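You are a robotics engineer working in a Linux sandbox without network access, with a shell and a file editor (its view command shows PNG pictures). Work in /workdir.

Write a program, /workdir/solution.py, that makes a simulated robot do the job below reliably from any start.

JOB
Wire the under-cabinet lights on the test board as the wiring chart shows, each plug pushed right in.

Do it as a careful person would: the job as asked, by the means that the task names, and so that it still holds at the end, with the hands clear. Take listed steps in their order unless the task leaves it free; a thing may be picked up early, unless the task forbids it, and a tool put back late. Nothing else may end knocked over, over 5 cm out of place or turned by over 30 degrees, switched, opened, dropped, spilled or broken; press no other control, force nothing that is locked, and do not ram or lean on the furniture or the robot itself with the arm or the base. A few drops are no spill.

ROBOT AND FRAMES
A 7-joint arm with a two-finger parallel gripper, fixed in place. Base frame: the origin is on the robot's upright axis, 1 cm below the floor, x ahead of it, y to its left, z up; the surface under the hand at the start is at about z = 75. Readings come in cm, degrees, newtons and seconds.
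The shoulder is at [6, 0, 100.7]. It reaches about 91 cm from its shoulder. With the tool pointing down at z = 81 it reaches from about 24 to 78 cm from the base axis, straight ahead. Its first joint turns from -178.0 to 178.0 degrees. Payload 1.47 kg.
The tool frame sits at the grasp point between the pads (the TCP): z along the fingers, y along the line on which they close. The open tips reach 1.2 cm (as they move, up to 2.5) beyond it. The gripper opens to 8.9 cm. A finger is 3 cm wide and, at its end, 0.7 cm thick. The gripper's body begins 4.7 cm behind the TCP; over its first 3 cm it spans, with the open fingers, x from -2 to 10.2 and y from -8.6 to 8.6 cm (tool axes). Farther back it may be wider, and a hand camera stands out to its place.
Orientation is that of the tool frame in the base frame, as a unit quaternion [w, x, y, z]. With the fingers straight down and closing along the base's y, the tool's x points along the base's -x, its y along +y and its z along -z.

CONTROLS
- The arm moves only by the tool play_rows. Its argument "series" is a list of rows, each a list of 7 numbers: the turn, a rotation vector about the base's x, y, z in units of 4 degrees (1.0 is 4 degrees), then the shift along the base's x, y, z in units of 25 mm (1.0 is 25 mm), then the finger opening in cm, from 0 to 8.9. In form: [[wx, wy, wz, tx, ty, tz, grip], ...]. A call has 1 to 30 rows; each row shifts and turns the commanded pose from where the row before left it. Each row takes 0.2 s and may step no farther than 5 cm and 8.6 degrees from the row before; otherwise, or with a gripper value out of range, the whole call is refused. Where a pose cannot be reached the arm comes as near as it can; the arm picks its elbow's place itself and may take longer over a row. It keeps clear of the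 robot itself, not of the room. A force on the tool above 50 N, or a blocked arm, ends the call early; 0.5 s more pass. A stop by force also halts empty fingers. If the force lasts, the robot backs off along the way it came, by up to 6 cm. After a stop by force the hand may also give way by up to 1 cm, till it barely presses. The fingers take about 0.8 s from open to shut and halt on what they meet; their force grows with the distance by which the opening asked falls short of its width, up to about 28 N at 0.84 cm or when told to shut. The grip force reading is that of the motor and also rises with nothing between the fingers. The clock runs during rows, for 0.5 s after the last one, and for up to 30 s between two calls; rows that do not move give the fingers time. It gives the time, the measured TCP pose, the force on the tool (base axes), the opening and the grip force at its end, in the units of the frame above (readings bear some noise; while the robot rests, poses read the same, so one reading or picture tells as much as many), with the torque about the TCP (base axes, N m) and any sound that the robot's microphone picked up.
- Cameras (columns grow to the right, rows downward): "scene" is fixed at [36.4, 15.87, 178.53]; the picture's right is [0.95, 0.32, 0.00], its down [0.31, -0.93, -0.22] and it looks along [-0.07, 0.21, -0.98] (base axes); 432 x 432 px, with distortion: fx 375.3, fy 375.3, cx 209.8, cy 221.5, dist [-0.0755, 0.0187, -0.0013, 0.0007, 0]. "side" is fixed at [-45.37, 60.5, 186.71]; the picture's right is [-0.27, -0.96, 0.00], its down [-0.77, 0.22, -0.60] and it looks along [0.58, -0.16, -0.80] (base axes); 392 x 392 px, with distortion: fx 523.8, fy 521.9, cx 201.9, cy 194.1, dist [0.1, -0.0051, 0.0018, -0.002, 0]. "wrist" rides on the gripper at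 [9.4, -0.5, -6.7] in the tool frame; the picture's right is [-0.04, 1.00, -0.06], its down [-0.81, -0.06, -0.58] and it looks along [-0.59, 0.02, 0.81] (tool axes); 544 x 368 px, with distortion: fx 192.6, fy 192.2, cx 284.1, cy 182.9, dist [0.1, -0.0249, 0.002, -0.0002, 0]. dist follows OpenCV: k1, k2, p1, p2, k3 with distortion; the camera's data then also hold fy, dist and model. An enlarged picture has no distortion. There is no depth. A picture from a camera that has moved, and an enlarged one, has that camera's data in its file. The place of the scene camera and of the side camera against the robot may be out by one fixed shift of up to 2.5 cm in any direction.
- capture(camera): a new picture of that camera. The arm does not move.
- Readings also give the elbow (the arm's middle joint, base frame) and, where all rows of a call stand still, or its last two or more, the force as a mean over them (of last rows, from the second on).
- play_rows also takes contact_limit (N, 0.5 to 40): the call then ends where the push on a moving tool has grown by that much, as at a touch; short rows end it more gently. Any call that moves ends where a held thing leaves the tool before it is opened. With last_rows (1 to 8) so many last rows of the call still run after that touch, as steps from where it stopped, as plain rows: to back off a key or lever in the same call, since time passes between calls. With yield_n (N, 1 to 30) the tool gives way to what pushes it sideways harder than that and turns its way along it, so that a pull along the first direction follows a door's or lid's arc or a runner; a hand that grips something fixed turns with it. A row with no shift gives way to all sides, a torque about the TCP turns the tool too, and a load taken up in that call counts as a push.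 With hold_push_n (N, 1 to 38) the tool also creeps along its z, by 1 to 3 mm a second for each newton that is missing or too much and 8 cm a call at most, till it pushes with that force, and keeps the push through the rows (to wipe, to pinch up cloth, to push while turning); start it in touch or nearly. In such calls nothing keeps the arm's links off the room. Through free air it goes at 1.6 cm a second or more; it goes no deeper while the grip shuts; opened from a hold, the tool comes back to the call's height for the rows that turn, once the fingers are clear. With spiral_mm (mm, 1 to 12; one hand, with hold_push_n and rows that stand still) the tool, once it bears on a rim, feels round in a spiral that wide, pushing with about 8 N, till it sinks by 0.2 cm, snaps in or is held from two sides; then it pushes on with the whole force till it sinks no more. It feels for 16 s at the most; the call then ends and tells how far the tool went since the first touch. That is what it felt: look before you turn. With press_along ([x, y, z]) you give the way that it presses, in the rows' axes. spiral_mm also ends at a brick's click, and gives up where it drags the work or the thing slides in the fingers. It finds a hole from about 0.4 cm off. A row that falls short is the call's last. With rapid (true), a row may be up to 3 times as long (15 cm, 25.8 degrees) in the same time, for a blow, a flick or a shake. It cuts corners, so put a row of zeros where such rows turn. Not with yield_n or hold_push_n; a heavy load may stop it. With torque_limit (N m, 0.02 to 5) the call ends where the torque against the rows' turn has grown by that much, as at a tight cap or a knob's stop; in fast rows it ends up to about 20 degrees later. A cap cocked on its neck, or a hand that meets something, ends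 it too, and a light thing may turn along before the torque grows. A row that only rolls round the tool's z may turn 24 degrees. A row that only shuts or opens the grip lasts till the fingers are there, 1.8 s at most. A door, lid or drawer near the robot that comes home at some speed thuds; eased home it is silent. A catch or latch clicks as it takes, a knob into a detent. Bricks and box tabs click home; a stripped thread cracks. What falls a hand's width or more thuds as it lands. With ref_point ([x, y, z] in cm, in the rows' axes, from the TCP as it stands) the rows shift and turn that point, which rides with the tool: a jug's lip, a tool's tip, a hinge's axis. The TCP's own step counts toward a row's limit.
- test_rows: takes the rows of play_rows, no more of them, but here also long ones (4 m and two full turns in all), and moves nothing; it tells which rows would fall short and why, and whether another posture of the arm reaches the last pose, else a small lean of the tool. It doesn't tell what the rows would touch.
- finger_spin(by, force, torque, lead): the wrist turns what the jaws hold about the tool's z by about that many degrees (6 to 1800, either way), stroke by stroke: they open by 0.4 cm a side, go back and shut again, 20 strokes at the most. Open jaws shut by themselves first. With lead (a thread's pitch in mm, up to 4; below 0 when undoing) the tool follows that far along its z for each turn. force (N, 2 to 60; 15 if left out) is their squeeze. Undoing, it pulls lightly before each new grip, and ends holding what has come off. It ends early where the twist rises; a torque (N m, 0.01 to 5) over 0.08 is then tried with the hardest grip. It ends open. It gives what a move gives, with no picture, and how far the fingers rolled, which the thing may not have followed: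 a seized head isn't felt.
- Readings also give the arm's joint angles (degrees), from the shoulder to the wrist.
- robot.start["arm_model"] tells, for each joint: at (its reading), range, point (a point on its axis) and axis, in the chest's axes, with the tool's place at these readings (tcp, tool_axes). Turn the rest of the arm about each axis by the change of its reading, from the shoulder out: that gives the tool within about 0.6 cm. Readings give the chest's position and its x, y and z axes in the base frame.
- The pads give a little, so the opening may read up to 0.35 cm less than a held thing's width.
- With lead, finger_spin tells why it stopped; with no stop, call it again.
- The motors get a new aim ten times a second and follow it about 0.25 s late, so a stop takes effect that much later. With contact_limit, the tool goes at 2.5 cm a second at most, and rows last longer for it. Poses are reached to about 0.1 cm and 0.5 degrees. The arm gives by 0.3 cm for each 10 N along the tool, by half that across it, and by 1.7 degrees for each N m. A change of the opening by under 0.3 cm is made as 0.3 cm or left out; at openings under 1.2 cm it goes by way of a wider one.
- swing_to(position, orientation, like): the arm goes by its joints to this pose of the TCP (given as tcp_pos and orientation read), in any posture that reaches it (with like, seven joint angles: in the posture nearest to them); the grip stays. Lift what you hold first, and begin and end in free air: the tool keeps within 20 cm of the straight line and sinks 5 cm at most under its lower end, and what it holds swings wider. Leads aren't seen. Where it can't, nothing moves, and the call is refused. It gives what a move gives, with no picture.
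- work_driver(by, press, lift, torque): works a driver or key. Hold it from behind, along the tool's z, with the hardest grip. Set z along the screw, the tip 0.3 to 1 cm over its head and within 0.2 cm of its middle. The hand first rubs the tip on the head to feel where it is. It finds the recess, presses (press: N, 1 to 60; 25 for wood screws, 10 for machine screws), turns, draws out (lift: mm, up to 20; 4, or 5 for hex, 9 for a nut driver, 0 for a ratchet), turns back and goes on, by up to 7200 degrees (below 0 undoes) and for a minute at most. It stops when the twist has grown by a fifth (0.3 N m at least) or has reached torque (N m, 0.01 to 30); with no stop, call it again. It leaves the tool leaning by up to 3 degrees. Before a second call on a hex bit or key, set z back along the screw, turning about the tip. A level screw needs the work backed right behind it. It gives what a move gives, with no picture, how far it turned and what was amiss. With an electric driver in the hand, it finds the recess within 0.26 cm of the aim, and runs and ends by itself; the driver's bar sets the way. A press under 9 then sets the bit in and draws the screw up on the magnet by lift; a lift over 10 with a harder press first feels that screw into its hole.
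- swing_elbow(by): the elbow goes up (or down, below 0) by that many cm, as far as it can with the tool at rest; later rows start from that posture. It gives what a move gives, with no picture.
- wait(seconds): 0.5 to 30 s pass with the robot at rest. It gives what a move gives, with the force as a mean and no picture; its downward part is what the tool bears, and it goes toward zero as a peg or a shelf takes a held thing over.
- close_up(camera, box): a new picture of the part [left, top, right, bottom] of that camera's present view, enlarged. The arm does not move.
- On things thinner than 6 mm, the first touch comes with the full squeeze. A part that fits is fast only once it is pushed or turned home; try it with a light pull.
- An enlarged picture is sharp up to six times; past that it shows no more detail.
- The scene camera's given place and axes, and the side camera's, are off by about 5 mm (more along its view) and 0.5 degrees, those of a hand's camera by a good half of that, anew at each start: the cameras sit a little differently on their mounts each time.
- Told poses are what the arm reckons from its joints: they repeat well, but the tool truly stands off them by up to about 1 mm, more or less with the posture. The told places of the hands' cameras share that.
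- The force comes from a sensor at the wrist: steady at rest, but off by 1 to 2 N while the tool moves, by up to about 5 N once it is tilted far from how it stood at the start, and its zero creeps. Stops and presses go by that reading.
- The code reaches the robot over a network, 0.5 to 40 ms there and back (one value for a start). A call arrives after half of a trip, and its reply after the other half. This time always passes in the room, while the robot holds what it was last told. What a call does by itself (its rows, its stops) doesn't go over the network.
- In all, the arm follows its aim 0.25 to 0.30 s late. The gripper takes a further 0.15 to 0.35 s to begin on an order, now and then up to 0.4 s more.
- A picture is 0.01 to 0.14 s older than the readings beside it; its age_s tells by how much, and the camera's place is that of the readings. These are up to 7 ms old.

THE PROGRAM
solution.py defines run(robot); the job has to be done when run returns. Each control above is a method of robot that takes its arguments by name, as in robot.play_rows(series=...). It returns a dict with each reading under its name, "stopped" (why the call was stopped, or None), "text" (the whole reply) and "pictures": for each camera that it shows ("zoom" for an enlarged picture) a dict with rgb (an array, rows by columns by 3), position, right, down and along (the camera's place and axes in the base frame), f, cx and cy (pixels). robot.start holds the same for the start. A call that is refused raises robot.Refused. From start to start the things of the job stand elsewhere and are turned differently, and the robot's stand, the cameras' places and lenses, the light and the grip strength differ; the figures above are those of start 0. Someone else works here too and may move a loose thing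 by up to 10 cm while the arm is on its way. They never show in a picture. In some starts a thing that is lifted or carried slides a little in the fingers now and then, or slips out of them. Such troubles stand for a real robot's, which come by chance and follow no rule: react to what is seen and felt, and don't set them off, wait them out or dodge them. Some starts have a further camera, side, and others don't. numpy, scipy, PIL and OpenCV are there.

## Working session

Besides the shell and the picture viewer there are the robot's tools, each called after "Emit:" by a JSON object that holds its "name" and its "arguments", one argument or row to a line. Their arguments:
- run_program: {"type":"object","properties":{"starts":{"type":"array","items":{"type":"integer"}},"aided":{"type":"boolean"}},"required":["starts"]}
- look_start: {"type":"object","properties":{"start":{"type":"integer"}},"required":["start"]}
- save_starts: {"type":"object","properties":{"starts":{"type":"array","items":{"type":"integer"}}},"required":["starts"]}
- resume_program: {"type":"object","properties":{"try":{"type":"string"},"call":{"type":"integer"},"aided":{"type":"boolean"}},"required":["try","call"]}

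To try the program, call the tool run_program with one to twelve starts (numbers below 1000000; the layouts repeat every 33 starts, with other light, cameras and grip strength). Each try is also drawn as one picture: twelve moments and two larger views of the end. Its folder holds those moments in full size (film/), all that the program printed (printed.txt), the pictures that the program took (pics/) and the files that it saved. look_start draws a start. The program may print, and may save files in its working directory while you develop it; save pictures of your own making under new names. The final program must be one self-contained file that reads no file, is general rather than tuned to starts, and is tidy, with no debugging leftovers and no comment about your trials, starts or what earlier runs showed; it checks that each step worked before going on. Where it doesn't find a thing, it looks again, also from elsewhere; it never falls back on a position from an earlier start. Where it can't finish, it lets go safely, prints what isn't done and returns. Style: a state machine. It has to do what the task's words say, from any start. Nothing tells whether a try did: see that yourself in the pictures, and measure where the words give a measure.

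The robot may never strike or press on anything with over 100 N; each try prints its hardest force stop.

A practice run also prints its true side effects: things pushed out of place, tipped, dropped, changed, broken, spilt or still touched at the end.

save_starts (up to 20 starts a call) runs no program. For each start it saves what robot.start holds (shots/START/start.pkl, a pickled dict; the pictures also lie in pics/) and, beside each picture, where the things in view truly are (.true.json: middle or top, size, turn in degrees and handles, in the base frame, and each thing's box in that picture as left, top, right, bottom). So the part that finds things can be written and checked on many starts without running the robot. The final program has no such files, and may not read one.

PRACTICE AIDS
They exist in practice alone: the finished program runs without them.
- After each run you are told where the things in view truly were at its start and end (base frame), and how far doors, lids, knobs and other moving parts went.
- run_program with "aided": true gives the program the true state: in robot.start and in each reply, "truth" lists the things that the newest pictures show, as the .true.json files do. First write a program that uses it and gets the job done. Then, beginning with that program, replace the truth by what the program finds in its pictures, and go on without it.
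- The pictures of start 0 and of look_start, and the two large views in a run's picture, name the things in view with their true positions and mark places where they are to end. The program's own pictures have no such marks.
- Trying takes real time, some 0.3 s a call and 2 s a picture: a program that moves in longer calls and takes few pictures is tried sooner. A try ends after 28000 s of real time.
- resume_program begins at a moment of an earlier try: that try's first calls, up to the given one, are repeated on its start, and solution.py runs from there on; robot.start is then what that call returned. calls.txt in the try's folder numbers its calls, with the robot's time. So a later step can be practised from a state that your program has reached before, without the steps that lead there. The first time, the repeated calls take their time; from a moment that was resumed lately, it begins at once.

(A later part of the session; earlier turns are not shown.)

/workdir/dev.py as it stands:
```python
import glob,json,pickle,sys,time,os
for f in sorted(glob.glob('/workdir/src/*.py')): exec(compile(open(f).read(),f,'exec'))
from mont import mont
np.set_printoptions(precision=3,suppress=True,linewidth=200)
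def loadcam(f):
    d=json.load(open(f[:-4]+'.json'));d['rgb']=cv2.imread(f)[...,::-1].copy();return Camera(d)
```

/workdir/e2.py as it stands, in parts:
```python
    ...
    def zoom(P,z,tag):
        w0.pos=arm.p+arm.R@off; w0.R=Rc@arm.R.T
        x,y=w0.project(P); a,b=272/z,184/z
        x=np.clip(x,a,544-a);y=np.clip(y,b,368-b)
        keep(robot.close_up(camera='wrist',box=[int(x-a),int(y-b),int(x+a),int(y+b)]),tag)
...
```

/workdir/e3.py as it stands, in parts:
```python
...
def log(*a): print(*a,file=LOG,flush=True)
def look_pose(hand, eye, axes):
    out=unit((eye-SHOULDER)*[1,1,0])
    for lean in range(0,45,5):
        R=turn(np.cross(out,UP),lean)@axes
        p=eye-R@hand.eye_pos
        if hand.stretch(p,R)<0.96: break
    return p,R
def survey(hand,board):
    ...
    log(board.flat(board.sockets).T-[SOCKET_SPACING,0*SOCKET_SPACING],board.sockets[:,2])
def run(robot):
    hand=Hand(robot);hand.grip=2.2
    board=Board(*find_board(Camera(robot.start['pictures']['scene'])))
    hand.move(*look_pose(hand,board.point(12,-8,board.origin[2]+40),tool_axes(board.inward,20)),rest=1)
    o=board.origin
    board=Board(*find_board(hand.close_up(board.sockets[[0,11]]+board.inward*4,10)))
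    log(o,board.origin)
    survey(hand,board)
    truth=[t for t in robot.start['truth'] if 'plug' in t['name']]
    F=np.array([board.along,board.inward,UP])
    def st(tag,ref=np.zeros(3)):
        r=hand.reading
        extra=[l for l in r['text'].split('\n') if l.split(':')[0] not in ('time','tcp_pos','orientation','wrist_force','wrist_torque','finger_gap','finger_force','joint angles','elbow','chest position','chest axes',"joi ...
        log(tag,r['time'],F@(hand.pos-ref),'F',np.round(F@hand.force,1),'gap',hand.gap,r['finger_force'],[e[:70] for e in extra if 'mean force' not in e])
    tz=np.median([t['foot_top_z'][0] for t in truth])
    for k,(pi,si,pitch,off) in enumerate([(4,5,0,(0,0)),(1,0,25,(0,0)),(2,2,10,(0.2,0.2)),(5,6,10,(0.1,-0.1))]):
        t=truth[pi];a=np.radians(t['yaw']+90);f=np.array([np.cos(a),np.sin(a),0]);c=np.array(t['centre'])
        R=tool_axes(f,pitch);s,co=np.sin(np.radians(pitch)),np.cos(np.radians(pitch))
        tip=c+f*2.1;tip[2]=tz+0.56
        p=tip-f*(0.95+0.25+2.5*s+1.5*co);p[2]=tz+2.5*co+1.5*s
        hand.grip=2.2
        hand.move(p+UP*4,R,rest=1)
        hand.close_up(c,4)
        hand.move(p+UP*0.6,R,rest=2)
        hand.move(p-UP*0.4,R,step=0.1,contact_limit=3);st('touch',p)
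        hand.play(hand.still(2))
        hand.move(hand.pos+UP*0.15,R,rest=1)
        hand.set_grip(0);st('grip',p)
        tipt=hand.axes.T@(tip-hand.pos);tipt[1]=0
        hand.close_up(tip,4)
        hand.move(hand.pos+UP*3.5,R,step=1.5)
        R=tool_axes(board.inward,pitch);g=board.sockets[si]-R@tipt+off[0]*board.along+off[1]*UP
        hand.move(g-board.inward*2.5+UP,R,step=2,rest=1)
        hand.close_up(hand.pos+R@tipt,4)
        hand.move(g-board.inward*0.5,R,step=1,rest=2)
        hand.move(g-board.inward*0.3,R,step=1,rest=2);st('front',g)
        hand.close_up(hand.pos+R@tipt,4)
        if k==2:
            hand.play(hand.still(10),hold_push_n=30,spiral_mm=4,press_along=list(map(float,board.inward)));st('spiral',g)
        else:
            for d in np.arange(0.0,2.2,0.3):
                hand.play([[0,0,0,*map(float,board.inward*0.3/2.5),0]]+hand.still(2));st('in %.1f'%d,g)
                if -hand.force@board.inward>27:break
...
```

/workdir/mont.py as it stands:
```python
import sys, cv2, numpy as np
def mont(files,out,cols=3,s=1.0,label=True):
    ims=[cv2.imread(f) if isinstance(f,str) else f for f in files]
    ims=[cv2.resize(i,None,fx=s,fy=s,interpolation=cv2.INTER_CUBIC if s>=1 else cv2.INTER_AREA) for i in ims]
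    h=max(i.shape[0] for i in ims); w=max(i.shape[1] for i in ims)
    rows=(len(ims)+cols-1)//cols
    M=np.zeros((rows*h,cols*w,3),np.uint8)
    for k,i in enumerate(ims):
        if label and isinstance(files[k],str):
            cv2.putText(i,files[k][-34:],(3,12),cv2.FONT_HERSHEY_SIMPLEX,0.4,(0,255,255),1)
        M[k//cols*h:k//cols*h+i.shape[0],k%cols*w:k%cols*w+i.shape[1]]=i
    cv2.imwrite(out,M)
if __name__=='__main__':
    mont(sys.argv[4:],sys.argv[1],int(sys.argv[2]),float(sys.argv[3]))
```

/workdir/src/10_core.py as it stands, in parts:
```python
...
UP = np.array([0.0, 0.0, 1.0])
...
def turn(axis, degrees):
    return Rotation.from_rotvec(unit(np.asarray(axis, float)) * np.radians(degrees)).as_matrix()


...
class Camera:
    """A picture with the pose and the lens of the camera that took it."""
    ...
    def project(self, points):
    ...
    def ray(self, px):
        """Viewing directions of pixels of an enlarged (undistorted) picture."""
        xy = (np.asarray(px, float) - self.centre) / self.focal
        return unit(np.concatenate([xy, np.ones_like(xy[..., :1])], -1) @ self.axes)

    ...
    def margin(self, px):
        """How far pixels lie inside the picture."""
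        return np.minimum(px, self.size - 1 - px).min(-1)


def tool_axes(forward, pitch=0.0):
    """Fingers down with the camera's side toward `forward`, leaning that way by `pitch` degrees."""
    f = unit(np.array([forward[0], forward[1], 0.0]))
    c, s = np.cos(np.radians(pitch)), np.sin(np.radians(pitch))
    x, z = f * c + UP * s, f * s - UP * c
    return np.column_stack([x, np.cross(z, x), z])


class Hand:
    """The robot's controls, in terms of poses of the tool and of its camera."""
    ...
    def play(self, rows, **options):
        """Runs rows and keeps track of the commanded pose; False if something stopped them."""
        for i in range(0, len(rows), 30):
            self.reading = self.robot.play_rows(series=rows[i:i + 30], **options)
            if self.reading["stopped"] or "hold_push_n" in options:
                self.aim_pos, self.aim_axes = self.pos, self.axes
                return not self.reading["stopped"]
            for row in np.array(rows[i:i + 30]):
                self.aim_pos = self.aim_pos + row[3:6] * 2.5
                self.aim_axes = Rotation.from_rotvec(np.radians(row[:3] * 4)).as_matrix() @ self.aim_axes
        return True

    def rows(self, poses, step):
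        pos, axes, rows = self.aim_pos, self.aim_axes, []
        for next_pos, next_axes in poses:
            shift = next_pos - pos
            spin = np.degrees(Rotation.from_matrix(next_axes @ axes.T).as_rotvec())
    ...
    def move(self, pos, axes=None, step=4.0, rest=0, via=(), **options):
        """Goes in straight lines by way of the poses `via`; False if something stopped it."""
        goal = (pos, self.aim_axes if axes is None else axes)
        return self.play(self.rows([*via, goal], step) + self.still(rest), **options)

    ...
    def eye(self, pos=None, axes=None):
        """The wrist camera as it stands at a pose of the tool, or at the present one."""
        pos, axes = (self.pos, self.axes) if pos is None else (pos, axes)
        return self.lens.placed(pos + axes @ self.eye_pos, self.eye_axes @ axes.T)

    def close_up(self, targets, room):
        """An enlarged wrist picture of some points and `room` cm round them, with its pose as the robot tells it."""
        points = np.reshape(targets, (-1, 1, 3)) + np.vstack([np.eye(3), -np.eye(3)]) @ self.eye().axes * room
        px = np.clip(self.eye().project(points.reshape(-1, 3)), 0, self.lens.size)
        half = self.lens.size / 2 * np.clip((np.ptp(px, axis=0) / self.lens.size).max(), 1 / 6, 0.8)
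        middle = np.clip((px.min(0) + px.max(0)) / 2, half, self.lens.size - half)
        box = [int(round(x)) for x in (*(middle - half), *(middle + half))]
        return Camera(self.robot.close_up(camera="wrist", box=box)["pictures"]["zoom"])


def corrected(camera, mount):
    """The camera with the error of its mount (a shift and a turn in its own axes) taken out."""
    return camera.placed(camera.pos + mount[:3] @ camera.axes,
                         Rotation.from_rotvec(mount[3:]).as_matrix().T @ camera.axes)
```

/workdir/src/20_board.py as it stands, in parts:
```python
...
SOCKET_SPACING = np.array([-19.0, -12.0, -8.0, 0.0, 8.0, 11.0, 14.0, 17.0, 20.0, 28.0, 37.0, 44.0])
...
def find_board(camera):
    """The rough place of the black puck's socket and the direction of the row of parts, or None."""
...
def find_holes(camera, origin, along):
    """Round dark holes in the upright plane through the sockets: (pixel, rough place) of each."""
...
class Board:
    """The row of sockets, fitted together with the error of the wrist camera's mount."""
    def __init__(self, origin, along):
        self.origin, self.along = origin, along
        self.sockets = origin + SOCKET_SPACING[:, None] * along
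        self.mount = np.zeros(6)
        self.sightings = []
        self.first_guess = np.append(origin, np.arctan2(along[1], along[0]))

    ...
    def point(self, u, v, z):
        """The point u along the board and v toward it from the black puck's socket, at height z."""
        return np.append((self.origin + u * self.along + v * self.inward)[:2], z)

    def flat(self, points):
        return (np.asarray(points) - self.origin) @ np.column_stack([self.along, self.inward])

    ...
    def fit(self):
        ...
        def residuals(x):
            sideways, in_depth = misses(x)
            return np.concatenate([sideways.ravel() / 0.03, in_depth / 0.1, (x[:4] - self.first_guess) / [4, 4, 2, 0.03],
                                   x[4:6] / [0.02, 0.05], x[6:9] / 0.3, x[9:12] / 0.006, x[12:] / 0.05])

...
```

```bash
cd /workdir && stat -c '%y %n' runs/005*/printed.txt | cut -c12-19,36-; python3 - <<'E'
s=open('src/10_core.py').read()
s=s.replace('''                self.aim_axes = Rotation.from_rotvec(np.radians(row[:3] * 4)).as_matrix() @ self.aim_axes
''','''                self.aim_axes = Rotation.from_rotvec(np.radians(row[:3] * 4)).as_matrix() @ self.aim_axes
            if np.linalg.norm(self.force) < 2.5 and np.any(np.array(rows)[:, :6]):
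                share = 0.5 if np.linalg.norm(self.pos - self.aim_pos) < 0.2 else 1.0
                lag = Rotation.from_matrix(self.axes @ self.aim_axes.T).as_rotvec()
                self.aim_pos = self.aim_pos + share * (self.pos - self.aim_pos)
                self.aim_axes = Rotation.from_rotvec(share * lag).as_matrix() @ self.aim_axes
''')
s=s.replace('''        middle = np.clip((px.min(0) + px.max(0)) / 2, half, self.lens.size - half)
''','''        return self.enlarge((px.min(0) + px.max(0)) / 2, half)

    def tiles(self, points, zoom):
        """Overlapping enlarged wrist pictures that together show these points."""
        px = self.eye().project(points)
        px = px[self.lens.margin(px) > 0]
        half = self.lens.size / 2 / np.clip(zoom, 1.25, 6)
        counts = np.ceil(np.ptp(px, axis=0) / (1.7 * half))
        pitch = np.ptp(px, axis=0) / counts
        cells = np.unique(np.minimum((px - px.min(0)) // pitch, counts - 1), axis=0)
        return [self.enlarge(px.min(0) + (cell + 0.5) * pitch, half) for cell in cells]

    def enlarge(self, middle, half):
        middle = np.clip(middle, half, self.lens.size - half)
''')
open('src/10_core.py','w').write(s)
s=open('src/20_board.py').read()
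s=s.replace("x[12:] / 0.05]","x[12:] / np.tile([0.2, 0.3, 0.06], 12)]").replace("        self.sightings = []\n","        self.sightings, self.misses = [], []\n")
open('src/20_board.py','w').write(s)
s=open('e3.py').read()
s=s[:s.index('def run')]+'''
def run(robot):
    hand=Hand(robot);hand.grip=2.2
    board=Board(*find_board(Camera(robot.start['pictures']['scene'])))
    D={}
    def ser(c): return c.__dict__
    hand.move(*look_pose(hand,board.point(12,-8,board.origin[2]+42),tool_axes(board.inward,25)),rest=1)
    c=hand.close_up(board.sockets[[0,11]]+board.inward*4,10);D['over']=ser(c)
    board=Board(*find_board(c))
    D['labels']=[ser(hand.close_up(board.sockets[i]+board.inward*3,2)) for i in (3,9,10,11)]
    hand.move(*look_pose(hand,board.point(-5,-12,board.origin[2]+40),turn(board.along,15)@tool_axes(-board.along)),rest=1)
    D['chart']=ser(hand.close_up([board.point(u,v,board.origin[2]+h) for u in (-12,30) for v,h in ((10,0),(24,18))],2))
    D['chart2']=ser(hand.close_up([board.point(u,v,board.origin[2]+h) for u in (14,30) for v,h in ((10,0),(20,13))],2))
    survey(hand,board)
    truth=[t for t in robot.start['truth'] if 'plug' in t['name']]
    tz=np.median([t['foot_top_z'][0] for t in truth])
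    D['leads']=[]
    for u in (10,22):
        hand.move(*look_pose(hand,board.point(u,-16,tz+55),tool_axes(board.inward,16)),rest=1)
        pts=[board.point(a,b,tz) for a in np.linspace(-35 if u==10 else -15,57,40) for b in np.linspace(-40,2,20)]
        D['leads'].append(([ser(corrected(c,board.mount)) for c in hand.tiles(pts,18*55/hand.lens.focal[0])],hand.pos,hand.axes))
    D['plugs']=[]
    truth.sort(key=lambda t:-t['foot_top_z'][1]-abs(t['tilt']-90)*0.02)
    for t in [t for t in truth if 'white' in t['name']][:2]+[t for t in truth if 'black' in t['name']][:1]:
        a=np.radians(t['yaw']+90);f=np.array([np.cos(a),np.sin(a),0]);c=np.array(t['centre']);cs=[]
        R=tool_axes(f,5)
        for side in (-7,7,0):
            hand.move(c+UP*7-f*6+R[:,1]*side if side else c+UP*6-f*1.5,R,rest=1)
            cs.append((ser(corrected(hand.close_up(c,3.5),board.mount)),hand.pos,hand.axes))
        D['plugs'].append((t,cs))
    D['board']=dict(origin=board.origin,along=board.along,sockets=board.sockets,mount=board.mount);D['tz']=tz;D['truth']=robot.start['truth']
    D['sight']=[(c.pos,c.axes,c.ray(px),r,i) for c,px,r,i in board.sightings]
    log('height',board.sockets[:,2].mean()-tz)
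    pickle.dump(D,open('out.pkl','wb'))
'''
open('e4.py','w').write(s)
E
cat src/10_core.py src/20_board.py e4.py > solution.py
```

```text
18:28:27 runs/005_start0/printed.txt
18:28:31 runs/005_start10/printed.txt
18:28:41 runs/005_start13/printed.txt
18:28:30 runs/005_start21/printed.txt
18:28:29 runs/005_start38/printed.txt
```

Emit:
{"name": "run_program", "arguments": {
  "starts": [33,2,10,38,19,17,8,24,18,34,16,27],
  "aided": true
}}

```text
start 33: the program ran to its end; ended at 67 s after 95 calls; force stops 0; side effects: none; picture: runs/009_start33/film.png
truly, at the start (base frame, cm): black lead middle [0.3, 55.9, 75.2]; black lead plug middle [7.2, 66.1, 75.5], turned -57.0 degrees; black lead plug middle [10.6, 57.4, 75.5], turned -59.0 degrees; black lead middle [19.5, 37.6, 75.2]; black lead plug middle [20.2, 47.6, 75.5], turned -56.0 degrees; black lead plug middle [27.6, 46.0, 75.5], turned -6.0 degrees; white lead middle [34.4, 38.0, 75.3]; white lead plug middle [35.3, 49.5, 75.5], turned -23.0 degrees; white lead plug middle [41.9, 46.6, 75.6], turned -22.0 degrees; white lead middle [37.6, 37.7, 75.4]; white lead plug middle [45.2, 40.9, 75.7], turned -117.0 degrees; white lead plug middle [48.5, 39.3, 75.5], turned -65.0 degrees; white lead middle [36.5, 29.2, 75.5]; white lead plug middle [46.1, 32.7, 75.6], turned -100.0 degrees; white lead plug middle [47.5, 28.6, 75.5], turned -70.0 degrees; white lead middle [50.0, 20.2, 75.2]
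truly, at the end (base frame, cm): black lead middle [0.3, 55.9, 75.2]; black lead plug middle [7.2, 66.1, 75.5], turned -57.0 degrees; black lead plug middle [10.6, 57.4, 75.5], turned -59.0 degrees; black lead middle [19.5, 37.6, 75.2]; black lead plug middle [20.2, 47.6, 75.5], turned -56.0 degrees; black lead plug middle [27.6, 46.0, 75.5], turned -6.0 degrees; white lead middle [34.4, 38.0, 75.3]; white lead plug middle [35.3, 49.5, 75.5], turned -23.0 degrees; white lead plug middle [41.9, 46.6, 75.6], turned -22.0 degrees; white lead middle [37.6, 37.7, 75.4]; white lead plug middle [45.2, 40.9, 75.7], turned -117.0 degrees; white lead plug middle [48.5, 39.3, 75.5], turned -65.0 degrees; white lead middle [36.5, 29.2, 75.5]; white lead plug middle [46.1, 32.7, 75.6], turned -100.0 degrees; white lead plug middle [47.5, 28.6, 75.5], turned -70.0 degrees; white lead middle [50.0, 20.2, 75.2]

start 2: the program ran to its end; ended at 61 s after 95 calls; force stops 0; side effects: none; picture: runs/009_start2/film.png
truly, at the start (base frame, cm): black lead middle [11.2, 68.5, 73.3]; black lead plug middle [15.0, 78.1, 73.7], turned -42.0 degrees; black lead plug middle [21.6, 74.4, 73.7], turned -48.0 degrees; black lead middle [15.6, 54.2, 73.5]; black lead plug middle [15.1, 65.6, 73.7], turned -28.0 degrees; black lead plug middle [20.2, 63.3, 73.7], turned 3.0 degrees; white lead middle [22.5, 51.5, 73.3]; white lead plug middle [28.1, 59.8, 73.7], turned -57.0 degrees; white lead plug middle [35.7, 53.8, 73.7], turned -72.0 degrees; white lead middle [36.2, 31.3, 73.3]; white lead plug middle [41.1, 39.7, 73.7], turned -49.0 degrees; white lead plug middle [46.9, 36.3, 73.7], turned -70.0 degrees; white lead middle [34.8, 29.3, 73.5]; white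 lead plug middle [46.0, 33.5, 73.7], turned -48.0 degrees; white lead plug middle [44.0, 27.3, 73.7], turned -88.0 degrees; white lead middle [50.5, 25.3, 73.3]
truly, at the end (base frame, cm): black lead middle [11.2, 68.5, 73.3]; black lead plug middle [15.0, 78.1, 73.7], turned -42.0 degrees; black lead plug middle [21.6, 74.4, 73.7], turned -48.0 degrees; black lead middle [15.6, 54.2, 73.5]; black lead plug middle [15.1, 65.6, 73.7], turned -28.0 degrees; black lead plug middle [20.2, 63.3, 73.7], turned 3.0 degrees; white lead middle [22.5, 51.5, 73.3]; white lead plug middle [28.1, 59.8, 73.7], turned -57.0 degrees; white lead plug middle [35.7, 53.8, 73.7], turned -72.0 degrees; white lead middle [36.2, 31.3, 73.3]; white lead plug middle [41.1, 39.7, 73.7], turned -49.0 degrees; white lead plug middle [46.9, 36.3, 73.7], turned -70.0 degrees; white lead middle [34.8, 29.3, 73.5]; white lead plug middle [46.0, 33.5, 73.7], turned -48.0 degrees; white lead plug middle [44.0, 27.3, 73.7], turned -88.0 degrees; white lead middle [50.5, 25.3, 73.3]

start 10: the program ran to its end; ended at 69 s after 100 calls; force stops 0; side effects: none; picture: runs/009_start10/film.png
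truly, at the start (base frame, cm): black lead middle [26.3, 54.4, 74.7]; black lead plug middle [27.4, 65.0, 75.0], turned -9.0 degrees; black lead plug middle [30.8, 63.9, 75.0], turned -14.0 degrees; black lead middle [33.3, 45.8, 74.8]; black lead plug middle [41.3, 53.6, 75.0], turned -69.0 degrees; black lead plug middle [44.1, 48.3, 75.1], turned -63.0 degrees; white lead middle [36.1, 38.8, 75.1]; white lead plug middle [45.3, 44.1, 75.2], turned -94.0 degrees; white lead plug middle [47.0, 38.7, 75.0], turned -79.0 degrees; white lead middle [44.5, 21.2, 74.8]; white lead plug middle [45.7, 33.9, 75.0], turned -11.0 degrees; white lead plug middle [53.5, 26.6, 75.1], turned -33.0 degrees; white lead middle [51.0, 25.9, 74.7]; white lead plug middle [58.5, 29.6, 75.0], turned -93.0 degrees; white lead plug middle [63.0, 27.0, 75.0], turned -56.0 degrees; white lead middle [58.0, 9.5, 74.7]
truly, at the end (base frame, cm): black lead middle [26.3, 54.4, 74.7]; black lead plug middle [27.4, 65.0, 75.0], turned -9.0 degrees; black lead plug middle [30.8, 63.9, 75.0], turned -14.0 degrees; black lead middle [33.3, 45.8, 74.8]; black lead plug middle [41.3, 53.6, 75.0], turned -69.0 degrees; black lead plug middle [44.1, 48.3, 75.1], turned -63.0 degrees; white lead middle [36.1, 38.8, 75.1]; white lead plug middle [45.3, 44.1, 75.2], turned -94.0 degrees; white lead plug middle [47.0, 38.7, 75.0], turned -79.0 degrees; white lead middle [44.5, 21.2, 74.8]; white lead plug middle [45.7, 33.9, 75.0], turned -11.0 degrees; white lead plug middle [53.5, 26.6, 75.1], turned -33.0 degrees; white lead middle [51.0, 25.9, 74.7]; white lead plug middle [58.5, 29.6, 75.0], turned -93.0 degrees; white lead plug middle [63.0, 27.0, 75.0], turned -56.0 degrees; white lead middle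 [58.0, 9.5, 74.7]

start 38: the program ran to its end; ended at 63 s after 95 calls; force stops 0; side effects: none; picture: runs/009_start38/film.png
truly, at the start (base frame, cm): black lead middle [17.5, 47.2, 73.9]; black lead plug middle [25.7, 57.7, 74.2], turned -44.0 degrees; black lead plug middle [26.9, 46.9, 74.2], turned -54.0 degrees; black lead middle [18.4, 38.7, 74.0]; black lead plug middle [22.8, 46.8, 74.2], turned -70.0 degrees; black lead plug middle [30.1, 42.7, 74.2], turned -84.0 degrees; white lead middle [33.5, 33.3, 73.8]; white lead plug middle [43.5, 43.4, 74.2], turned -57.0 degrees; white lead plug middle [44.0, 26.9, 74.2], turned -94.0 degrees; white lead middle [45.4, 17.9, 73.9]; white lead plug middle [48.9, 28.4, 74.2], turned -38.0 degrees; white lead plug middle [54.6, 24.0, 74.2], turned -38.0 degrees; white lead middle [41.1, 9.6, 73.9]; white lead plug middle [46.5, 19.5, 74.2], turned -34.0 degrees; white lead plug middle [52.9, 11.7, 74.2], turned -66.0 degrees; white lead middle [54.2, -5.3, 73.8]
truly, at the end (base frame, cm): black lead middle [17.5, 47.2, 73.9]; black lead plug middle [25.7, 57.7, 74.2], turned -44.0 degrees; black lead plug middle [26.9, 46.9, 74.2], turned -54.0 degrees; black lead middle [18.4, 38.7, 74.0]; black lead plug middle [22.8, 46.8, 74.2], turned -70.0 degrees; black lead plug middle [30.1, 42.7, 74.2], turned -84.0 degrees; white lead middle [33.5, 33.3, 73.8]; white lead plug middle [43.5, 43.4, 74.2], turned -57.0 degrees; white lead plug middle [44.0, 26.9, 74.2], turned -94.0 degrees; white lead middle [45.4, 17.9, 73.9]; white lead plug middle [48.9, 28.4, 74.2], turned -38.0 degrees; white lead plug middle [54.6, 24.0, 74.2], turned -38.0 degrees; white lead middle [41.1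, 9.6, 73.9]; white lead plug middle [46.5, 19.5, 74.2], turned -34.0 degrees; white lead plug middle [52.9, 11.7, 74.2], turned -66.0 degrees; white lead middle [54.2, -5.3, 73.8]

start 19: the program ran to its end; ended at 68 s after 95 calls; force stops 0; side effects: none; picture: runs/009_start19/film.png
truly, at the start (base frame, cm): black lead middle [14.8, 61.2, 73.9]; black lead plug middle [13.5, 73.6, 74.2], turned -6.0 degrees; black lead plug middle [21.9, 69.0, 74.2], turned -18.0 degrees; black lead middle [14.2, 49.8, 73.9]; black lead plug middle [26.9, 52.4, 74.2], turned -74.0 degrees; black lead plug middle [22.2, 46.2, 74.2], turned -82.0 degrees; white lead middle [31.9, 39.9, 73.9]; white lead plug middle [34.7, 45.7, 74.3], turned -65.0 degrees; white lead plug middle [36.3, 51.7, 74.2], turned -6.0 degrees; white lead middle [34.3, 32.4, 74.2]; white lead plug middle [39.5, 42.8, 74.3], turned -59.0 degrees; white lead plug middle [47.4, 31.6, 74.3], turned -73.0 degrees; white lead middle [43.5, 27.5, 74.1]; white lead plug middle [45.7, 39.6, 74.2], turned -17.0 degrees; white lead plug middle [51.8, 33.9, 74.3], turned -26.0 degrees; white lead middle [51.1, 23.4, 73.9]
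truly, at the end (base frame, cm): black lead middle [14.8, 61.2, 73.9]; black lead plug middle [13.5, 73.6, 74.2], turned -6.0 degrees; black lead plug middle [21.9, 69.0, 74.2], turned -18.0 degrees; black lead middle [14.2, 49.8, 73.9]; black lead plug middle [26.9, 52.4, 74.2], turned -74.0 degrees; black lead plug middle [22.2, 46.2, 74.2], turned -82.0 degrees; white lead middle [31.9, 39.9, 73.9]; white lead plug middle [34.7, 45.7, 74.3], turned -65.0 degrees; white lead plug middle [36.3, 51.7, 74.2], turned -6.0 degrees; white lead middle [34.3, 32.4, 74.2]; white lead plug middle [39.5, 42.8, 74.3], turned -59.0 degrees; white lead plug middle [47.4, 31.6, 74.3], turned -73.0 degrees; white lead middle [43.5, 27.5, 74.1]; white lead plug middle [45.7, 39.6, 74.2], turned -17.0 degrees; white lead plug middle [51.8, 33.9, 74.3], turned -26.0 degrees; white lead middle [51.1, 23.4, 73.9]

start 17: the program ran to its end; ended at 63 s after 95 calls; force stops 0; side effects: none; picture: runs/009_start17/film.png
truly, at the start (base frame, cm): black lead middle [18.0, 61.5, 73.5]; black lead plug middle [26.3, 64.7, 73.8], turned -59.0 degrees; black lead plug middle [27.7, 66.6, 73.8], turned -81.0 degrees; black lead middle [22.4, 44.6, 73.7]; black lead plug middle [27.7, 56.8, 73.8], turned -32.0 degrees; black lead plug middle [30.6, 47.0, 73.9], turned -66.0 degrees; white lead middle [32.0, 44.9, 73.6]; white lead plug middle [41.8, 51.2, 73.8], turned -76.0 degrees; white lead plug middle [43.5, 44.2, 73.8], turned -77.0 degrees; white lead middle [44.8, 25.6, 73.4]; white lead plug middle [53.6, 34.4, 73.8], turned -60.0 degrees; white lead plug middle [52.5, 28.3, 73.8], turned -35.0 degrees; white lead middle [47.5, 21.6, 73.6]; white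 lead plug middle [55.1, 33.0, 73.8], turned -48.0 degrees; white lead plug middle [57.2, 21.7, 73.8], turned -36.0 degrees; white lead middle [58.3, -1.8, 73.4]
truly, at the end (base frame, cm): black lead middle [18.0, 61.5, 73.5]; black lead plug middle [26.3, 64.7, 73.8], turned -59.0 degrees; black lead plug middle [27.7, 66.6, 73.8], turned -81.0 degrees; black lead middle [22.4, 44.6, 73.7]; black lead plug middle [27.7, 56.8, 73.8], turned -32.0 degrees; black lead plug middle [30.6, 47.0, 73.9], turned -66.0 degrees; white lead middle [32.0, 44.9, 73.6]; white lead plug middle [41.8, 51.2, 73.8], turned -76.0 degrees; white lead plug middle [43.5, 44.2, 73.8], turned -77.0 degrees; white lead middle [44.8, 25.6, 73.4]; white lead plug middle [53.6, 34.4, 73.8], turned -60.0 degrees; white lead plug middle [52.5, 28.3, 73.8], turned -35.0 degrees; white lead middle [47.5, 21.6, 73.6]; white lead plug middle [55.1, 33.0, 73.8], turned -48.0 degrees; white lead plug middle [57.2, 21.7, 73.8], turned -36.0 degrees; white lead middle [58.3, -1.8, 73.4]

start 8: the program ran to its end; ended at 64 s after 95 calls; force stops 0; side effects: none; picture: runs/009_start8/film.png
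truly, at the start (base frame, cm): black lead middle [9.6, 39.6, 73.3]; black lead plug middle [11.6, 48.8, 73.6], turned -49.0 degrees; black lead plug middle [22.2, 44.7, 73.7], turned -59.0 degrees; black lead middle [21.2, 46.1, 73.3]; black lead plug middle [23.2, 57.2, 73.6], turned -29.0 degrees; black lead plug middle [29.5, 53.7, 73.6], turned -29.0 degrees; white lead middle [32.0, 24.7, 73.3]; white lead plug middle [39.3, 33.7, 73.6], turned -58.0 degrees; white lead plug middle [42.9, 27.4, 73.6], turned -54.0 degrees; white lead middle [34.1, 26.6, 73.4]; white lead plug middle [31.9, 37.9, 73.6], turned 9.0 degrees; white lead plug middle [47.1, 31.0, 73.6], turned -71.0 degrees; white lead middle [38.1, 16.1, 73.4]; white lead plug middle [42.4, 22.5, 73.6], turned -103.0 degrees; white lead plug middle [51.1, 19.3, 73.6], turned -61.0 degrees; white lead middle [49.9, 3.9, 73.3]
truly, at the end (base frame, cm): black lead middle [9.6, 39.6, 73.3]; black lead plug middle [11.6, 48.8, 73.6], turned -49.0 degrees; black lead plug middle [22.2, 44.7, 73.7], turned -59.0 degrees; black lead middle [21.2, 46.1, 73.3]; black lead plug middle [23.2, 57.2, 73.6], turned -29.0 degrees; black lead plug middle [29.5, 53.7, 73.6], turned -29.0 degrees; white lead middle [32.0, 24.7, 73.3]; white lead plug middle [39.3, 33.7, 73.6], turned -58.0 degrees; white lead plug middle [42.9, 27.4, 73.6], turned -54.0 degrees; white lead middle [34.1, 26.6, 73.4]; white lead plug middle [31.9, 37.9, 73.6], turned 9.0 degrees; white lead plug middle [47.1, 31.0, 73.6], turned -71.0 degrees; white lead middle [38.1, 16.1, 73.4]; white lead plug middle [42.4, 22.5, 73.6], turned -103.0 degrees; white lead plug middle [51.1, 19.3, 73.6], turned -61.0 degrees; white lead middle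 [49.9, 3.9, 73.3]

start 24: the program ran to its end; ended at 67 s after 95 calls; force stops 0; side effects: none; picture: runs/009_start24/film.png
truly, at the start (base frame, cm): black lead middle [14.2, 37.4, 74.8]; black lead plug middle [10.6, 45.3, 75.1], turned 0.0 degrees; black lead plug middle [15.6, 49.9, 75.1], turned -4.0 degrees; black lead middle [21.7, 29.6, 74.9]; black lead plug middle [26.7, 42.5, 75.1], turned -20.0 degrees; black lead plug middle [28.5, 32.7, 75.2], turned -5.0 degrees; white lead middle [26.5, 31.8, 74.8]; white lead plug middle [35.6, 38.7, 75.1], turned -98.0 degrees; white lead plug middle [35.8, 34.8, 75.1], turned -64.0 degrees; white lead middle [39.6, 19.9, 75.0]; white lead plug middle [43.7, 30.8, 75.1], turned -35.0 degrees; white lead plug middle [43.4, 26.9, 75.2], turned 14.0 degrees; white lead middle [44.2, 16.1, 74.8]; white lead plug middle [49.2, 26.1, 75.2], turned -22.0 degrees; white lead plug middle [55.4, 19.0, 75.1], turned -66.0 degrees; white lead middle [49.5, 3.0, 74.8]
truly, at the end (base frame, cm): black lead middle [14.2, 37.4, 74.8]; black lead plug middle [10.6, 45.3, 75.1], turned 0.0 degrees; black lead plug middle [15.6, 49.9, 75.1], turned -4.0 degrees; black lead middle [21.7, 29.6, 74.9]; black lead plug middle [26.7, 42.5, 75.1], turned -20.0 degrees; black lead plug middle [28.5, 32.7, 75.2], turned -5.0 degrees; white lead middle [26.5, 31.8, 74.8]; white lead plug middle [35.6, 38.7, 75.1], turned -98.0 degrees; white lead plug middle [35.8, 34.8, 75.1], turned -64.0 degrees; white lead middle [39.6, 19.9, 75.0]; white lead plug middle [43.7, 30.8, 75.1], turned -35.0 degrees; white lead plug middle [43.4, 26.9, 75.2], turned 14.0 degrees; white lead middle [44.2, 16.1,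 74.8]; white lead plug middle [49.2, 26.1, 75.2], turned -22.0 degrees; white lead plug middle [55.4, 19.0, 75.1], turned -66.0 degrees; white lead middle [49.5, 3.0, 74.8]

start 18: the program ran to its end; ended at 65 s after 100 calls; force stops 0; side effects: none; picture: runs/009_start18/film.png
truly, at the start (base frame, cm): black lead middle [-0.1, 68.1, 74.4]; black lead plug middle [2.9, 78.4, 74.7], turned -34.0 degrees; black lead plug middle [9.5, 74.8, 74.7], turned -44.0 degrees; black lead middle [14.4, 54.8, 74.4]; black lead plug middle [13.3, 63.6, 74.7], turned -22.0 degrees; black lead plug middle [19.4, 66.5, 74.7], turned -18.0 degrees; white lead middle [24.6, 46.2, 74.4]; white lead plug middle [30.4, 55.6, 74.7], turned -46.0 degrees; white lead plug middle [36.7, 49.0, 74.7], turned -65.0 degrees; white lead middle [31.0, 33.4, 74.4]; white lead plug middle [37.2, 44.1, 74.7], turned -38.0 degrees; white lead plug middle [37.5, 38.7, 74.7], turned -29.0 degrees; white lead middle [43.1, 30.4, 74.4]; white lead plug middle [49.2, 36.3, 74.7], turned -76.0 degrees; white lead plug middle [53.6, 36.6, 74.7], turned -44.0 degrees; white lead middle [46.1, 20.7, 74.4]
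truly, at the end (base frame, cm): black lead middle [-0.1, 68.1, 74.4]; black lead plug middle [2.9, 78.4, 74.7], turned -34.0 degrees; black lead plug middle [9.5, 74.8, 74.7], turned -44.0 degrees; black lead middle [14.4, 54.8, 74.4]; black lead plug middle [13.3, 63.6, 74.7], turned -22.0 degrees; black lead plug middle [19.4, 66.5, 74.7], turned -18.0 degrees; white lead middle [24.6, 46.2, 74.4]; white lead plug middle [30.4, 55.6, 74.7], turned -46.0 degrees; white lead plug middle [36.7, 49.0, 74.7], turned -65.0 degrees; white lead middle [31.0, 33.4, 74.4]; white lead plug middle [37.2, 44.1, 74.7], turned -38.0 degrees; white lead plug middle [37.5, 38.7, 74.7], turned -29.0 degrees; white lead middle [43.1, 30.4, 74.4]; white lead plug middle [49.2, 36.3, 74.7], turned -76.0 degrees; white lead plug middle [53.6, 36.6, 74.7], turned -44.0 degrees; white lead middle [46.1, 20.7, 74.4]

start 34: the program ran to its end; ended at 65 s after 104 calls; force stops 0; side effects: none; picture: runs/009_start34/film.png
truly, at the start (base frame, cm): black lead middle [6.6, 54.4, 74.8]; black lead plug middle [3.0, 66.2, 74.9], turned 6.0 degrees; black lead plug middle [12.0, 63.4, 74.9], turned 1.0 degrees; black lead middle [13.1, 52.8, 74.6]; black lead plug middle [20.9, 61.8, 74.9], turned -76.0 degrees; black lead plug middle [22.7, 54.8, 74.9], turned -76.0 degrees; white lead middle [19.6, 49.6, 74.8]; white lead plug middle [27.8, 57.8, 74.9], turned -98.0 degrees; white lead plug middle [31.7, 47.0, 74.9], turned -83.0 degrees; white lead middle [30.0, 45.5, 74.6]; white lead plug middle [38.0, 53.0, 74.9], turned -66.0 degrees; white lead plug middle [40.9, 46.5, 74.9], turned -66.0 degrees; white lead middle [32.4, 32.9, 74.6]; white lead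 plug middle [43.4, 37.1, 74.9], turned -89.0 degrees; white lead plug middle [40.3, 34.8, 74.9], turned -47.0 degrees; white lead middle [43.1, 23.0, 74.6]
truly, at the end (base frame, cm): black lead middle [6.6, 54.4, 74.8]; black lead plug middle [3.0, 66.2, 74.9], turned 6.0 degrees; black lead plug middle [12.0, 63.4, 74.9], turned 1.0 degrees; black lead middle [13.1, 52.8, 74.6]; black lead plug middle [20.9, 61.8, 74.9], turned -76.0 degrees; black lead plug middle [22.7, 54.8, 74.9], turned -76.0 degrees; white lead middle [19.6, 49.6, 74.8]; white lead plug middle [27.8, 57.8, 74.9], turned -98.0 degrees; white lead plug middle [31.7, 47.0, 74.9], turned -83.0 degrees; white lead middle [30.0, 45.5, 74.6]; white lead plug middle [38.0, 53.0, 74.9], turned -66.0 degrees; white lead plug middle [40.9, 46.5, 74.9], turned -66.0 degrees; white lead middle [32.4, 32.9, 74.6]; white lead plug middle [43.4, 37.1, 74.9], turned -89.0 degrees; white lead plug middle [40.3, 34.8, 74.9], turned -47.0 degrees; white lead middle [43.1, 23.0, 74.6]

start 16: the program ran to its end; ended at 63 s after 104 calls; force stops 0; side effects: none; picture: runs/009_start16/film.png
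truly, at the start (base frame, cm): black lead middle [6.8, 50.6, 74.3]; black lead plug middle [8.3, 62.9, 74.5], turned -21.0 degrees; black lead plug middle [15.7, 56.3, 74.5], turned -31.0 degrees; black lead middle [13.1, 50.0, 74.4]; black lead plug middle [21.0, 61.4, 74.5], turned -20.0 degrees; black lead plug middle [20.7, 51.4, 74.5], turned -43.0 degrees; white lead middle [26.2, 35.1, 74.4]; white lead plug middle [24.1, 44.9, 74.5], turned -23.0 degrees; white lead plug middle [31.6, 46.3, 74.5], turned 0.0 degrees; white lead middle [34.1, 38.9, 74.4]; white lead plug middle [41.4, 47.6, 74.5], turned -50.0 degrees; white lead plug middle [41.7, 44.5, 74.5], turned -38.0 degrees; white lead middle [41.7, 34.7, 74.1]; white lead plug middle [52.6, 40.0, 74.5], turned -70.0 degrees; white lead plug middle [52.0, 29.0, 74.5], turned -104.0 degrees; white lead middle [55.1, 10.8, 74.1]
truly, at the end (base frame, cm): black lead middle [6.8, 50.6, 74.3]; black lead plug middle [8.3, 62.9, 74.5], turned -21.0 degrees; black lead plug middle [15.7, 56.3, 74.5], turned -31.0 degrees; black lead middle [13.1, 50.0, 74.4]; black lead plug middle [21.0, 61.4, 74.5], turned -20.0 degrees; black lead plug middle [20.7, 51.4, 74.5], turned -43.0 degrees; white lead middle [26.2, 35.1, 74.4]; white lead plug middle [24.1, 44.9, 74.5], turned -23.0 degrees; white lead plug middle [31.6, 46.3, 74.5], turned 0.0 degrees; white lead middle [34.1, 38.9, 74.4]; white lead plug middle [41.4, 47.6, 74.5], turned -50.0 degrees; white lead plug middle [41.7, 44.5, 74.5], turned -38.0 degrees; white lead middle [41.7, 34.7, 74.1]; white lead plug middle [52.6, 40.0, 74.5], turned -70.0 degrees; white lead plug middle [52.0, 29.0, 74.5], turned -104.0 degrees; white lead middle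 [55.1, 10.8, 74.1]

start 27: the program ran to its end; ended at 65 s after 95 calls; force stops 0; side effects: none; picture: runs/009_start27/film.png
truly, at the start (base frame, cm): black lead middle [17.6, 57.8, 74.6]; black lead plug middle [19.2, 70.0, 74.8], turned -19.0 degrees; black lead plug middle [22.9, 64.9, 74.8], turned -8.0 degrees; black lead middle [25.7, 51.5, 74.5]; black lead plug middle [31.0, 61.5, 74.8], turned -43.0 degrees; black lead plug middle [35.7, 56.2, 74.8], turned -50.0 degrees; white lead middle [27.8, 39.6, 74.5]; white lead plug middle [34.2, 48.4, 74.8], turned -61.0 degrees; white lead plug middle [40.2, 41.2, 74.8], turned -69.0 degrees; white lead middle [45.6, 24.8, 74.7]; white lead plug middle [43.9, 36.0, 74.8], turned -21.0 degrees; white lead plug middle [56.0, 31.4, 74.8], turned -56.0 degrees; white lead middle [46.6, 17.8, 74.6]; white lead plug middle [47.6, 28.4, 74.8], turned -29.0 degrees; white lead plug middle [54.9, 26.2, 74.8], turned -31.0 degrees; white lead middle [57.6, 7.6, 74.5]
truly, at the end (base frame, cm): black lead middle [17.6, 57.8, 74.6]; black lead plug middle [19.2, 70.0, 74.8], turned -19.0 degrees; black lead plug middle [22.9, 64.9, 74.8], turned -8.0 degrees; black lead middle [25.7, 51.5, 74.5]; black lead plug middle [31.0, 61.5, 74.8], turned -43.0 degrees; black lead plug middle [35.7, 56.2, 74.8], turned -50.0 degrees; white lead middle [27.8, 39.6, 74.5]; white lead plug middle [34.2, 48.4, 74.8], turned -61.0 degrees; white lead plug middle [40.2, 41.2, 74.8], turned -69.0 degrees; white lead middle [45.6, 24.8, 74.7]; white lead plug middle [43.9, 36.0, 74.8], turned -21.0 degrees; white lead plug middle [56.0, 31.4, 74.8], turned -56.0 degrees; white lead middle [46.6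, 17.8, 74.6]; white lead plug middle [47.6, 28.4, 74.8], turned -29.0 degrees; white lead plug middle [54.9, 26.2, 74.8], turned -31.0 degrees; white lead middle [57.6, 7.6, 74.5]
```

```bash
cd /workdir; for r in runs/009*; do echo $r; tail -4 $r/log.txt | sed -n '1p;4p' | cut -c1-200; done; df -h . | tail -1
```

```text
runs/009_start10
[0, 3, 9] [0 2 2 2 5 5 5 5 6 2 2 2] 0.01314552335561356 0.023322132232649905 [-0.054 -0.21   0.188]
height 3.036353232323961
runs/009_start16
[3, 9] [2 2 2 2 5 5 4 5 6 2 2 2] 0.00895816834241679 0.018040757843398574 [-0.26   0.195  0.026]
height 3.0754958518930806
runs/009_start17
[0, 3, 9, 10] [0 2 2 1 5 5 5 6 6 2 1 2] 0.010954833840597152 0.02842363989556658 [-0.203  0.263 -0.089]
height 3.066206074856666
runs/009_start18
[0, 3, 9] [0 2 2 1 5 5 4 7 5 2 2 2] 0.017518483021735615 0.04756259655153576 [-0.271 -0.11  -0.147]
height 3.076752964829055
runs/009_start19
[0, 3, 9] [0 2 2 1 5 5 5 5 6 2 2 2] 0.010706278163629011 0.023467588769065587 [ 0.104 -0.093 -0.111]
height 3.0798432828152187
runs/009_start2
[3, 9] [2 2 2 2 5 5 5 6 6 2 2 2] 0.011664482588381375 0.02629504496956768 [ 0.039  0.114 -0.014]
height 2.964548590786663
runs/009_start24
[3, 9] [2 2 2 2 5 5 4 7 5 2 2 2] 0.008372258387216553 0.021694796176658912 [-0.199  0.192 -0.   ]
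height 3.0430599225901744
runs/009_start27
[3, 9] [2 3 2 2 5 5 4 7 5 2 2 2] 0.02231326413636216 0.056912191147702 [ 0.198 -0.05   0.188]
height 2.939651445603488
runs/009_start33
[3, 9] [2 2 2 2 5 5 4 7 5 2 2 2] 0.03145724777757647 0.07065899660494199 [-0.337  0.136 -0.356]
height 2.873376140808162
runs/009_start34
[3, 9] [2 3 2 2 5 5 4 7 6 2 2 2] 0.01889540798642559 0.036201557372266976 [-0.282 -0.153 -0.046]
height 3.1020751072453265
runs/009_start38
[3, 9] [2 2 2 2 5 4 4 4 5 2 2 2] 0.008227844520993378 0.01512076584474258 [0.312 0.188 0.363]
height 2.9483320098934627
runs/009_start8
[0, 3, 9] [0 2 2 1 5 5 5 4 6 1 2 2] 0.013934588962079964 0.03252795854713854 [-0.051 -0.162  0.116]
height 3.064996017160041
/dev/vda        252G  2.3G   79G   3% /
```

```bash
cd /workdir && cat >> dev.py <<'E'
def mk(d):
    c=object.__new__(Camera);c.__dict__.update(d);return c
def mkboard(D):
    b=Board(D['board']['origin'],D['board']['along']);b.__dict__.update(D['board']);return b
def bgr(c): return c.rgb[...,::-1].copy()
E
python3 - <<'E'
from dev import *
ims=[];ch=[]
for r in sorted(glob.glob('runs/009*')):
    D=pickle.load(open(r+'/out.pkl','rb'));b=mkboard(D)
    print(r[9:],(b.flat(b.sockets)[:,0]-SOCKET_SPACING).round(1),(b.flat(b.sockets)[:,1]).round(1),(b.sockets[:,2]-b.sockets[:,2].mean()).round(1)[[0,1,3,6,9,10,11]])
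    for f in sorted(glob.glob(r+'/pics/*zoom.png'))[7:34]:
        c=corrected(loadcam(f),b.mount)
        H=find_holes(c,b.origin,b.along)
        for i,p in enumerate(c.project(b.sockets)):
            if c.margin(p)>40 and not any(np.linalg.norm(h[0]-p)<10 for h in H):
                ims.append(cv2.getRectSubPix(bgr(c),(110,110),tuple(map(float,p))))
    if len(ch)<8: ch+=[bgr(mk(D['chart'])),np.vstack([np.hstack([bgr(mk(l))[::2,::2] for l in D['labels'][k:k+2]]) for k in (0,2)])]
mont(ims,'v/a.png',10,1.4);mont(ch,'v/b.png',4,0.7)
E
```

```text
start10 [-0.  -0.1  0.2  0.  -0.3 -0.1  0.   0.1  0.3  0.   0.  -0. ] [-0.   0.   0.   0.  -0.  -0.  -0.  -0.  -0.  -0.1  0.   0.1] [-0.  0. -0. -0.  0.  0.  0.]
start16 [ 0.4 -0.2  0.1 -0.1 -0.3 -0.2 -0.   0.1  0.2 -0.  -0.  -0. ] [ 0.   0.   0.   0.  -0.  -0.  -0.  -0.  -0.1 -0.1  0.   0.1] [-0. -0. -0.  0.  0.  0.  0.]
start17 [-0.  -0.2  0.2  0.  -0.2 -0.1  0.   0.2  0.3  0.   0.1  0. ] [ 0.   0.   0.   0.  -0.  -0.  -0.1 -0.  -0.1 -0.   0.   0.1] [ 0.  0.  0.  0. -0.  0. -0.]
start18 [-0.  -0.1  0.2  0.  -0.2 -0.1 -0.   0.1  0.2 -0.  -0.  -0. ] [-0.   0.1  0.   0.  -0.  -0.1 -0.1 -0.1 -0.1 -0.   0.   0.1] [ 0.   0.   0.   0.  -0.1 -0.  -0. ]
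start19 [-0.  -0.1  0.2  0.  -0.3 -0.2  0.   0.2  0.3  0.  -0.  -0. ] [ 0.  0.  0.  0. -0. -0. -0. -0. -0. -0.  0.  0.] [ 0.  0.  0.  0. -0. -0. -0.]
start2 [ 0.3 -0.1  0.  -0.1 -0.1 -0.1 -0.  -0.   0.  -0.  -0.1 -0. ] [ 0.1  0.1  0.1  0.1 -0.1 -0.1 -0.1 -0.1 -0.1 -0.1  0.1  0.3] [ 0. -0. -0.  0. -0.  0.  0.]
start24 [ 0.3 -0.2  0.1 -0.1 -0.2 -0.1 -0.   0.   0.1 -0.  -0.  -0.1] [ 0.1  0.1  0.   0.  -0.  -0.1 -0.1 -0.1 -0.1 -0.1  0.   0.2] [ 0.  0. -0. -0.  0.  0.  0.]
start27 [ 0.2 -0.   0.  -0.  -0.  -0.  -0.1 -0.1 -0.1 -0.1 -0.1 -0.1] [ 0.1  0.1  0.1  0.1 -0.1 -0.1 -0.2 -0.2 -0.2 -0.1  0.1  0.4] [ 0.  0. -0.  0. -0. -0. -0.]
start33 [ 0.3 -0.   0.  -0.1 -0.  -0.1 -0.1 -0.1 -0.1 -0.1 -0.1 -0.1] [ 0.1  0.1  0.1  0.1 -0.1 -0.1 -0.2 -0.2 -0.2 -0.1  0.1  0.4] [-0.   0.  -0.1  0.  -0.   0.   0. ]
start34 [ 0.3 -0.1  0.  -0.1 -0.  -0.1 -0.1 -0.1 -0.1 -0.1 -0.1 -0.1] [ 0.1  0.1  0.1  0.  -0.1 -0.1 -0.1 -0.1 -0.1 -0.1  0.1  0.3] [ 0.  0.  0. -0.  0. -0.  0.]
start38 [ 0.2 -0.1 -0.  -0.1  0.  -0.  -0.1 -0.1 -0.1 -0.  -0.  -0. ] [ 0.1  0.1  0.1  0.1 -0.1 -0.1 -0.1 -0.2 -0.2 -0.1  0.1  0.4] [ 0.  0. -0. -0. -0. -0.  0.]
start8 [-0.  -0.1  0.2  0.  -0.2 -0.1 -0.   0.1  0.2  0.  -0.  -0. ] [-0.   0.1  0.   0.  -0.  -0.  -0.  -0.  -0.1 -0.1  0.   0.1] [ 0. -0.  0. -0. -0.  0.  0.]
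```

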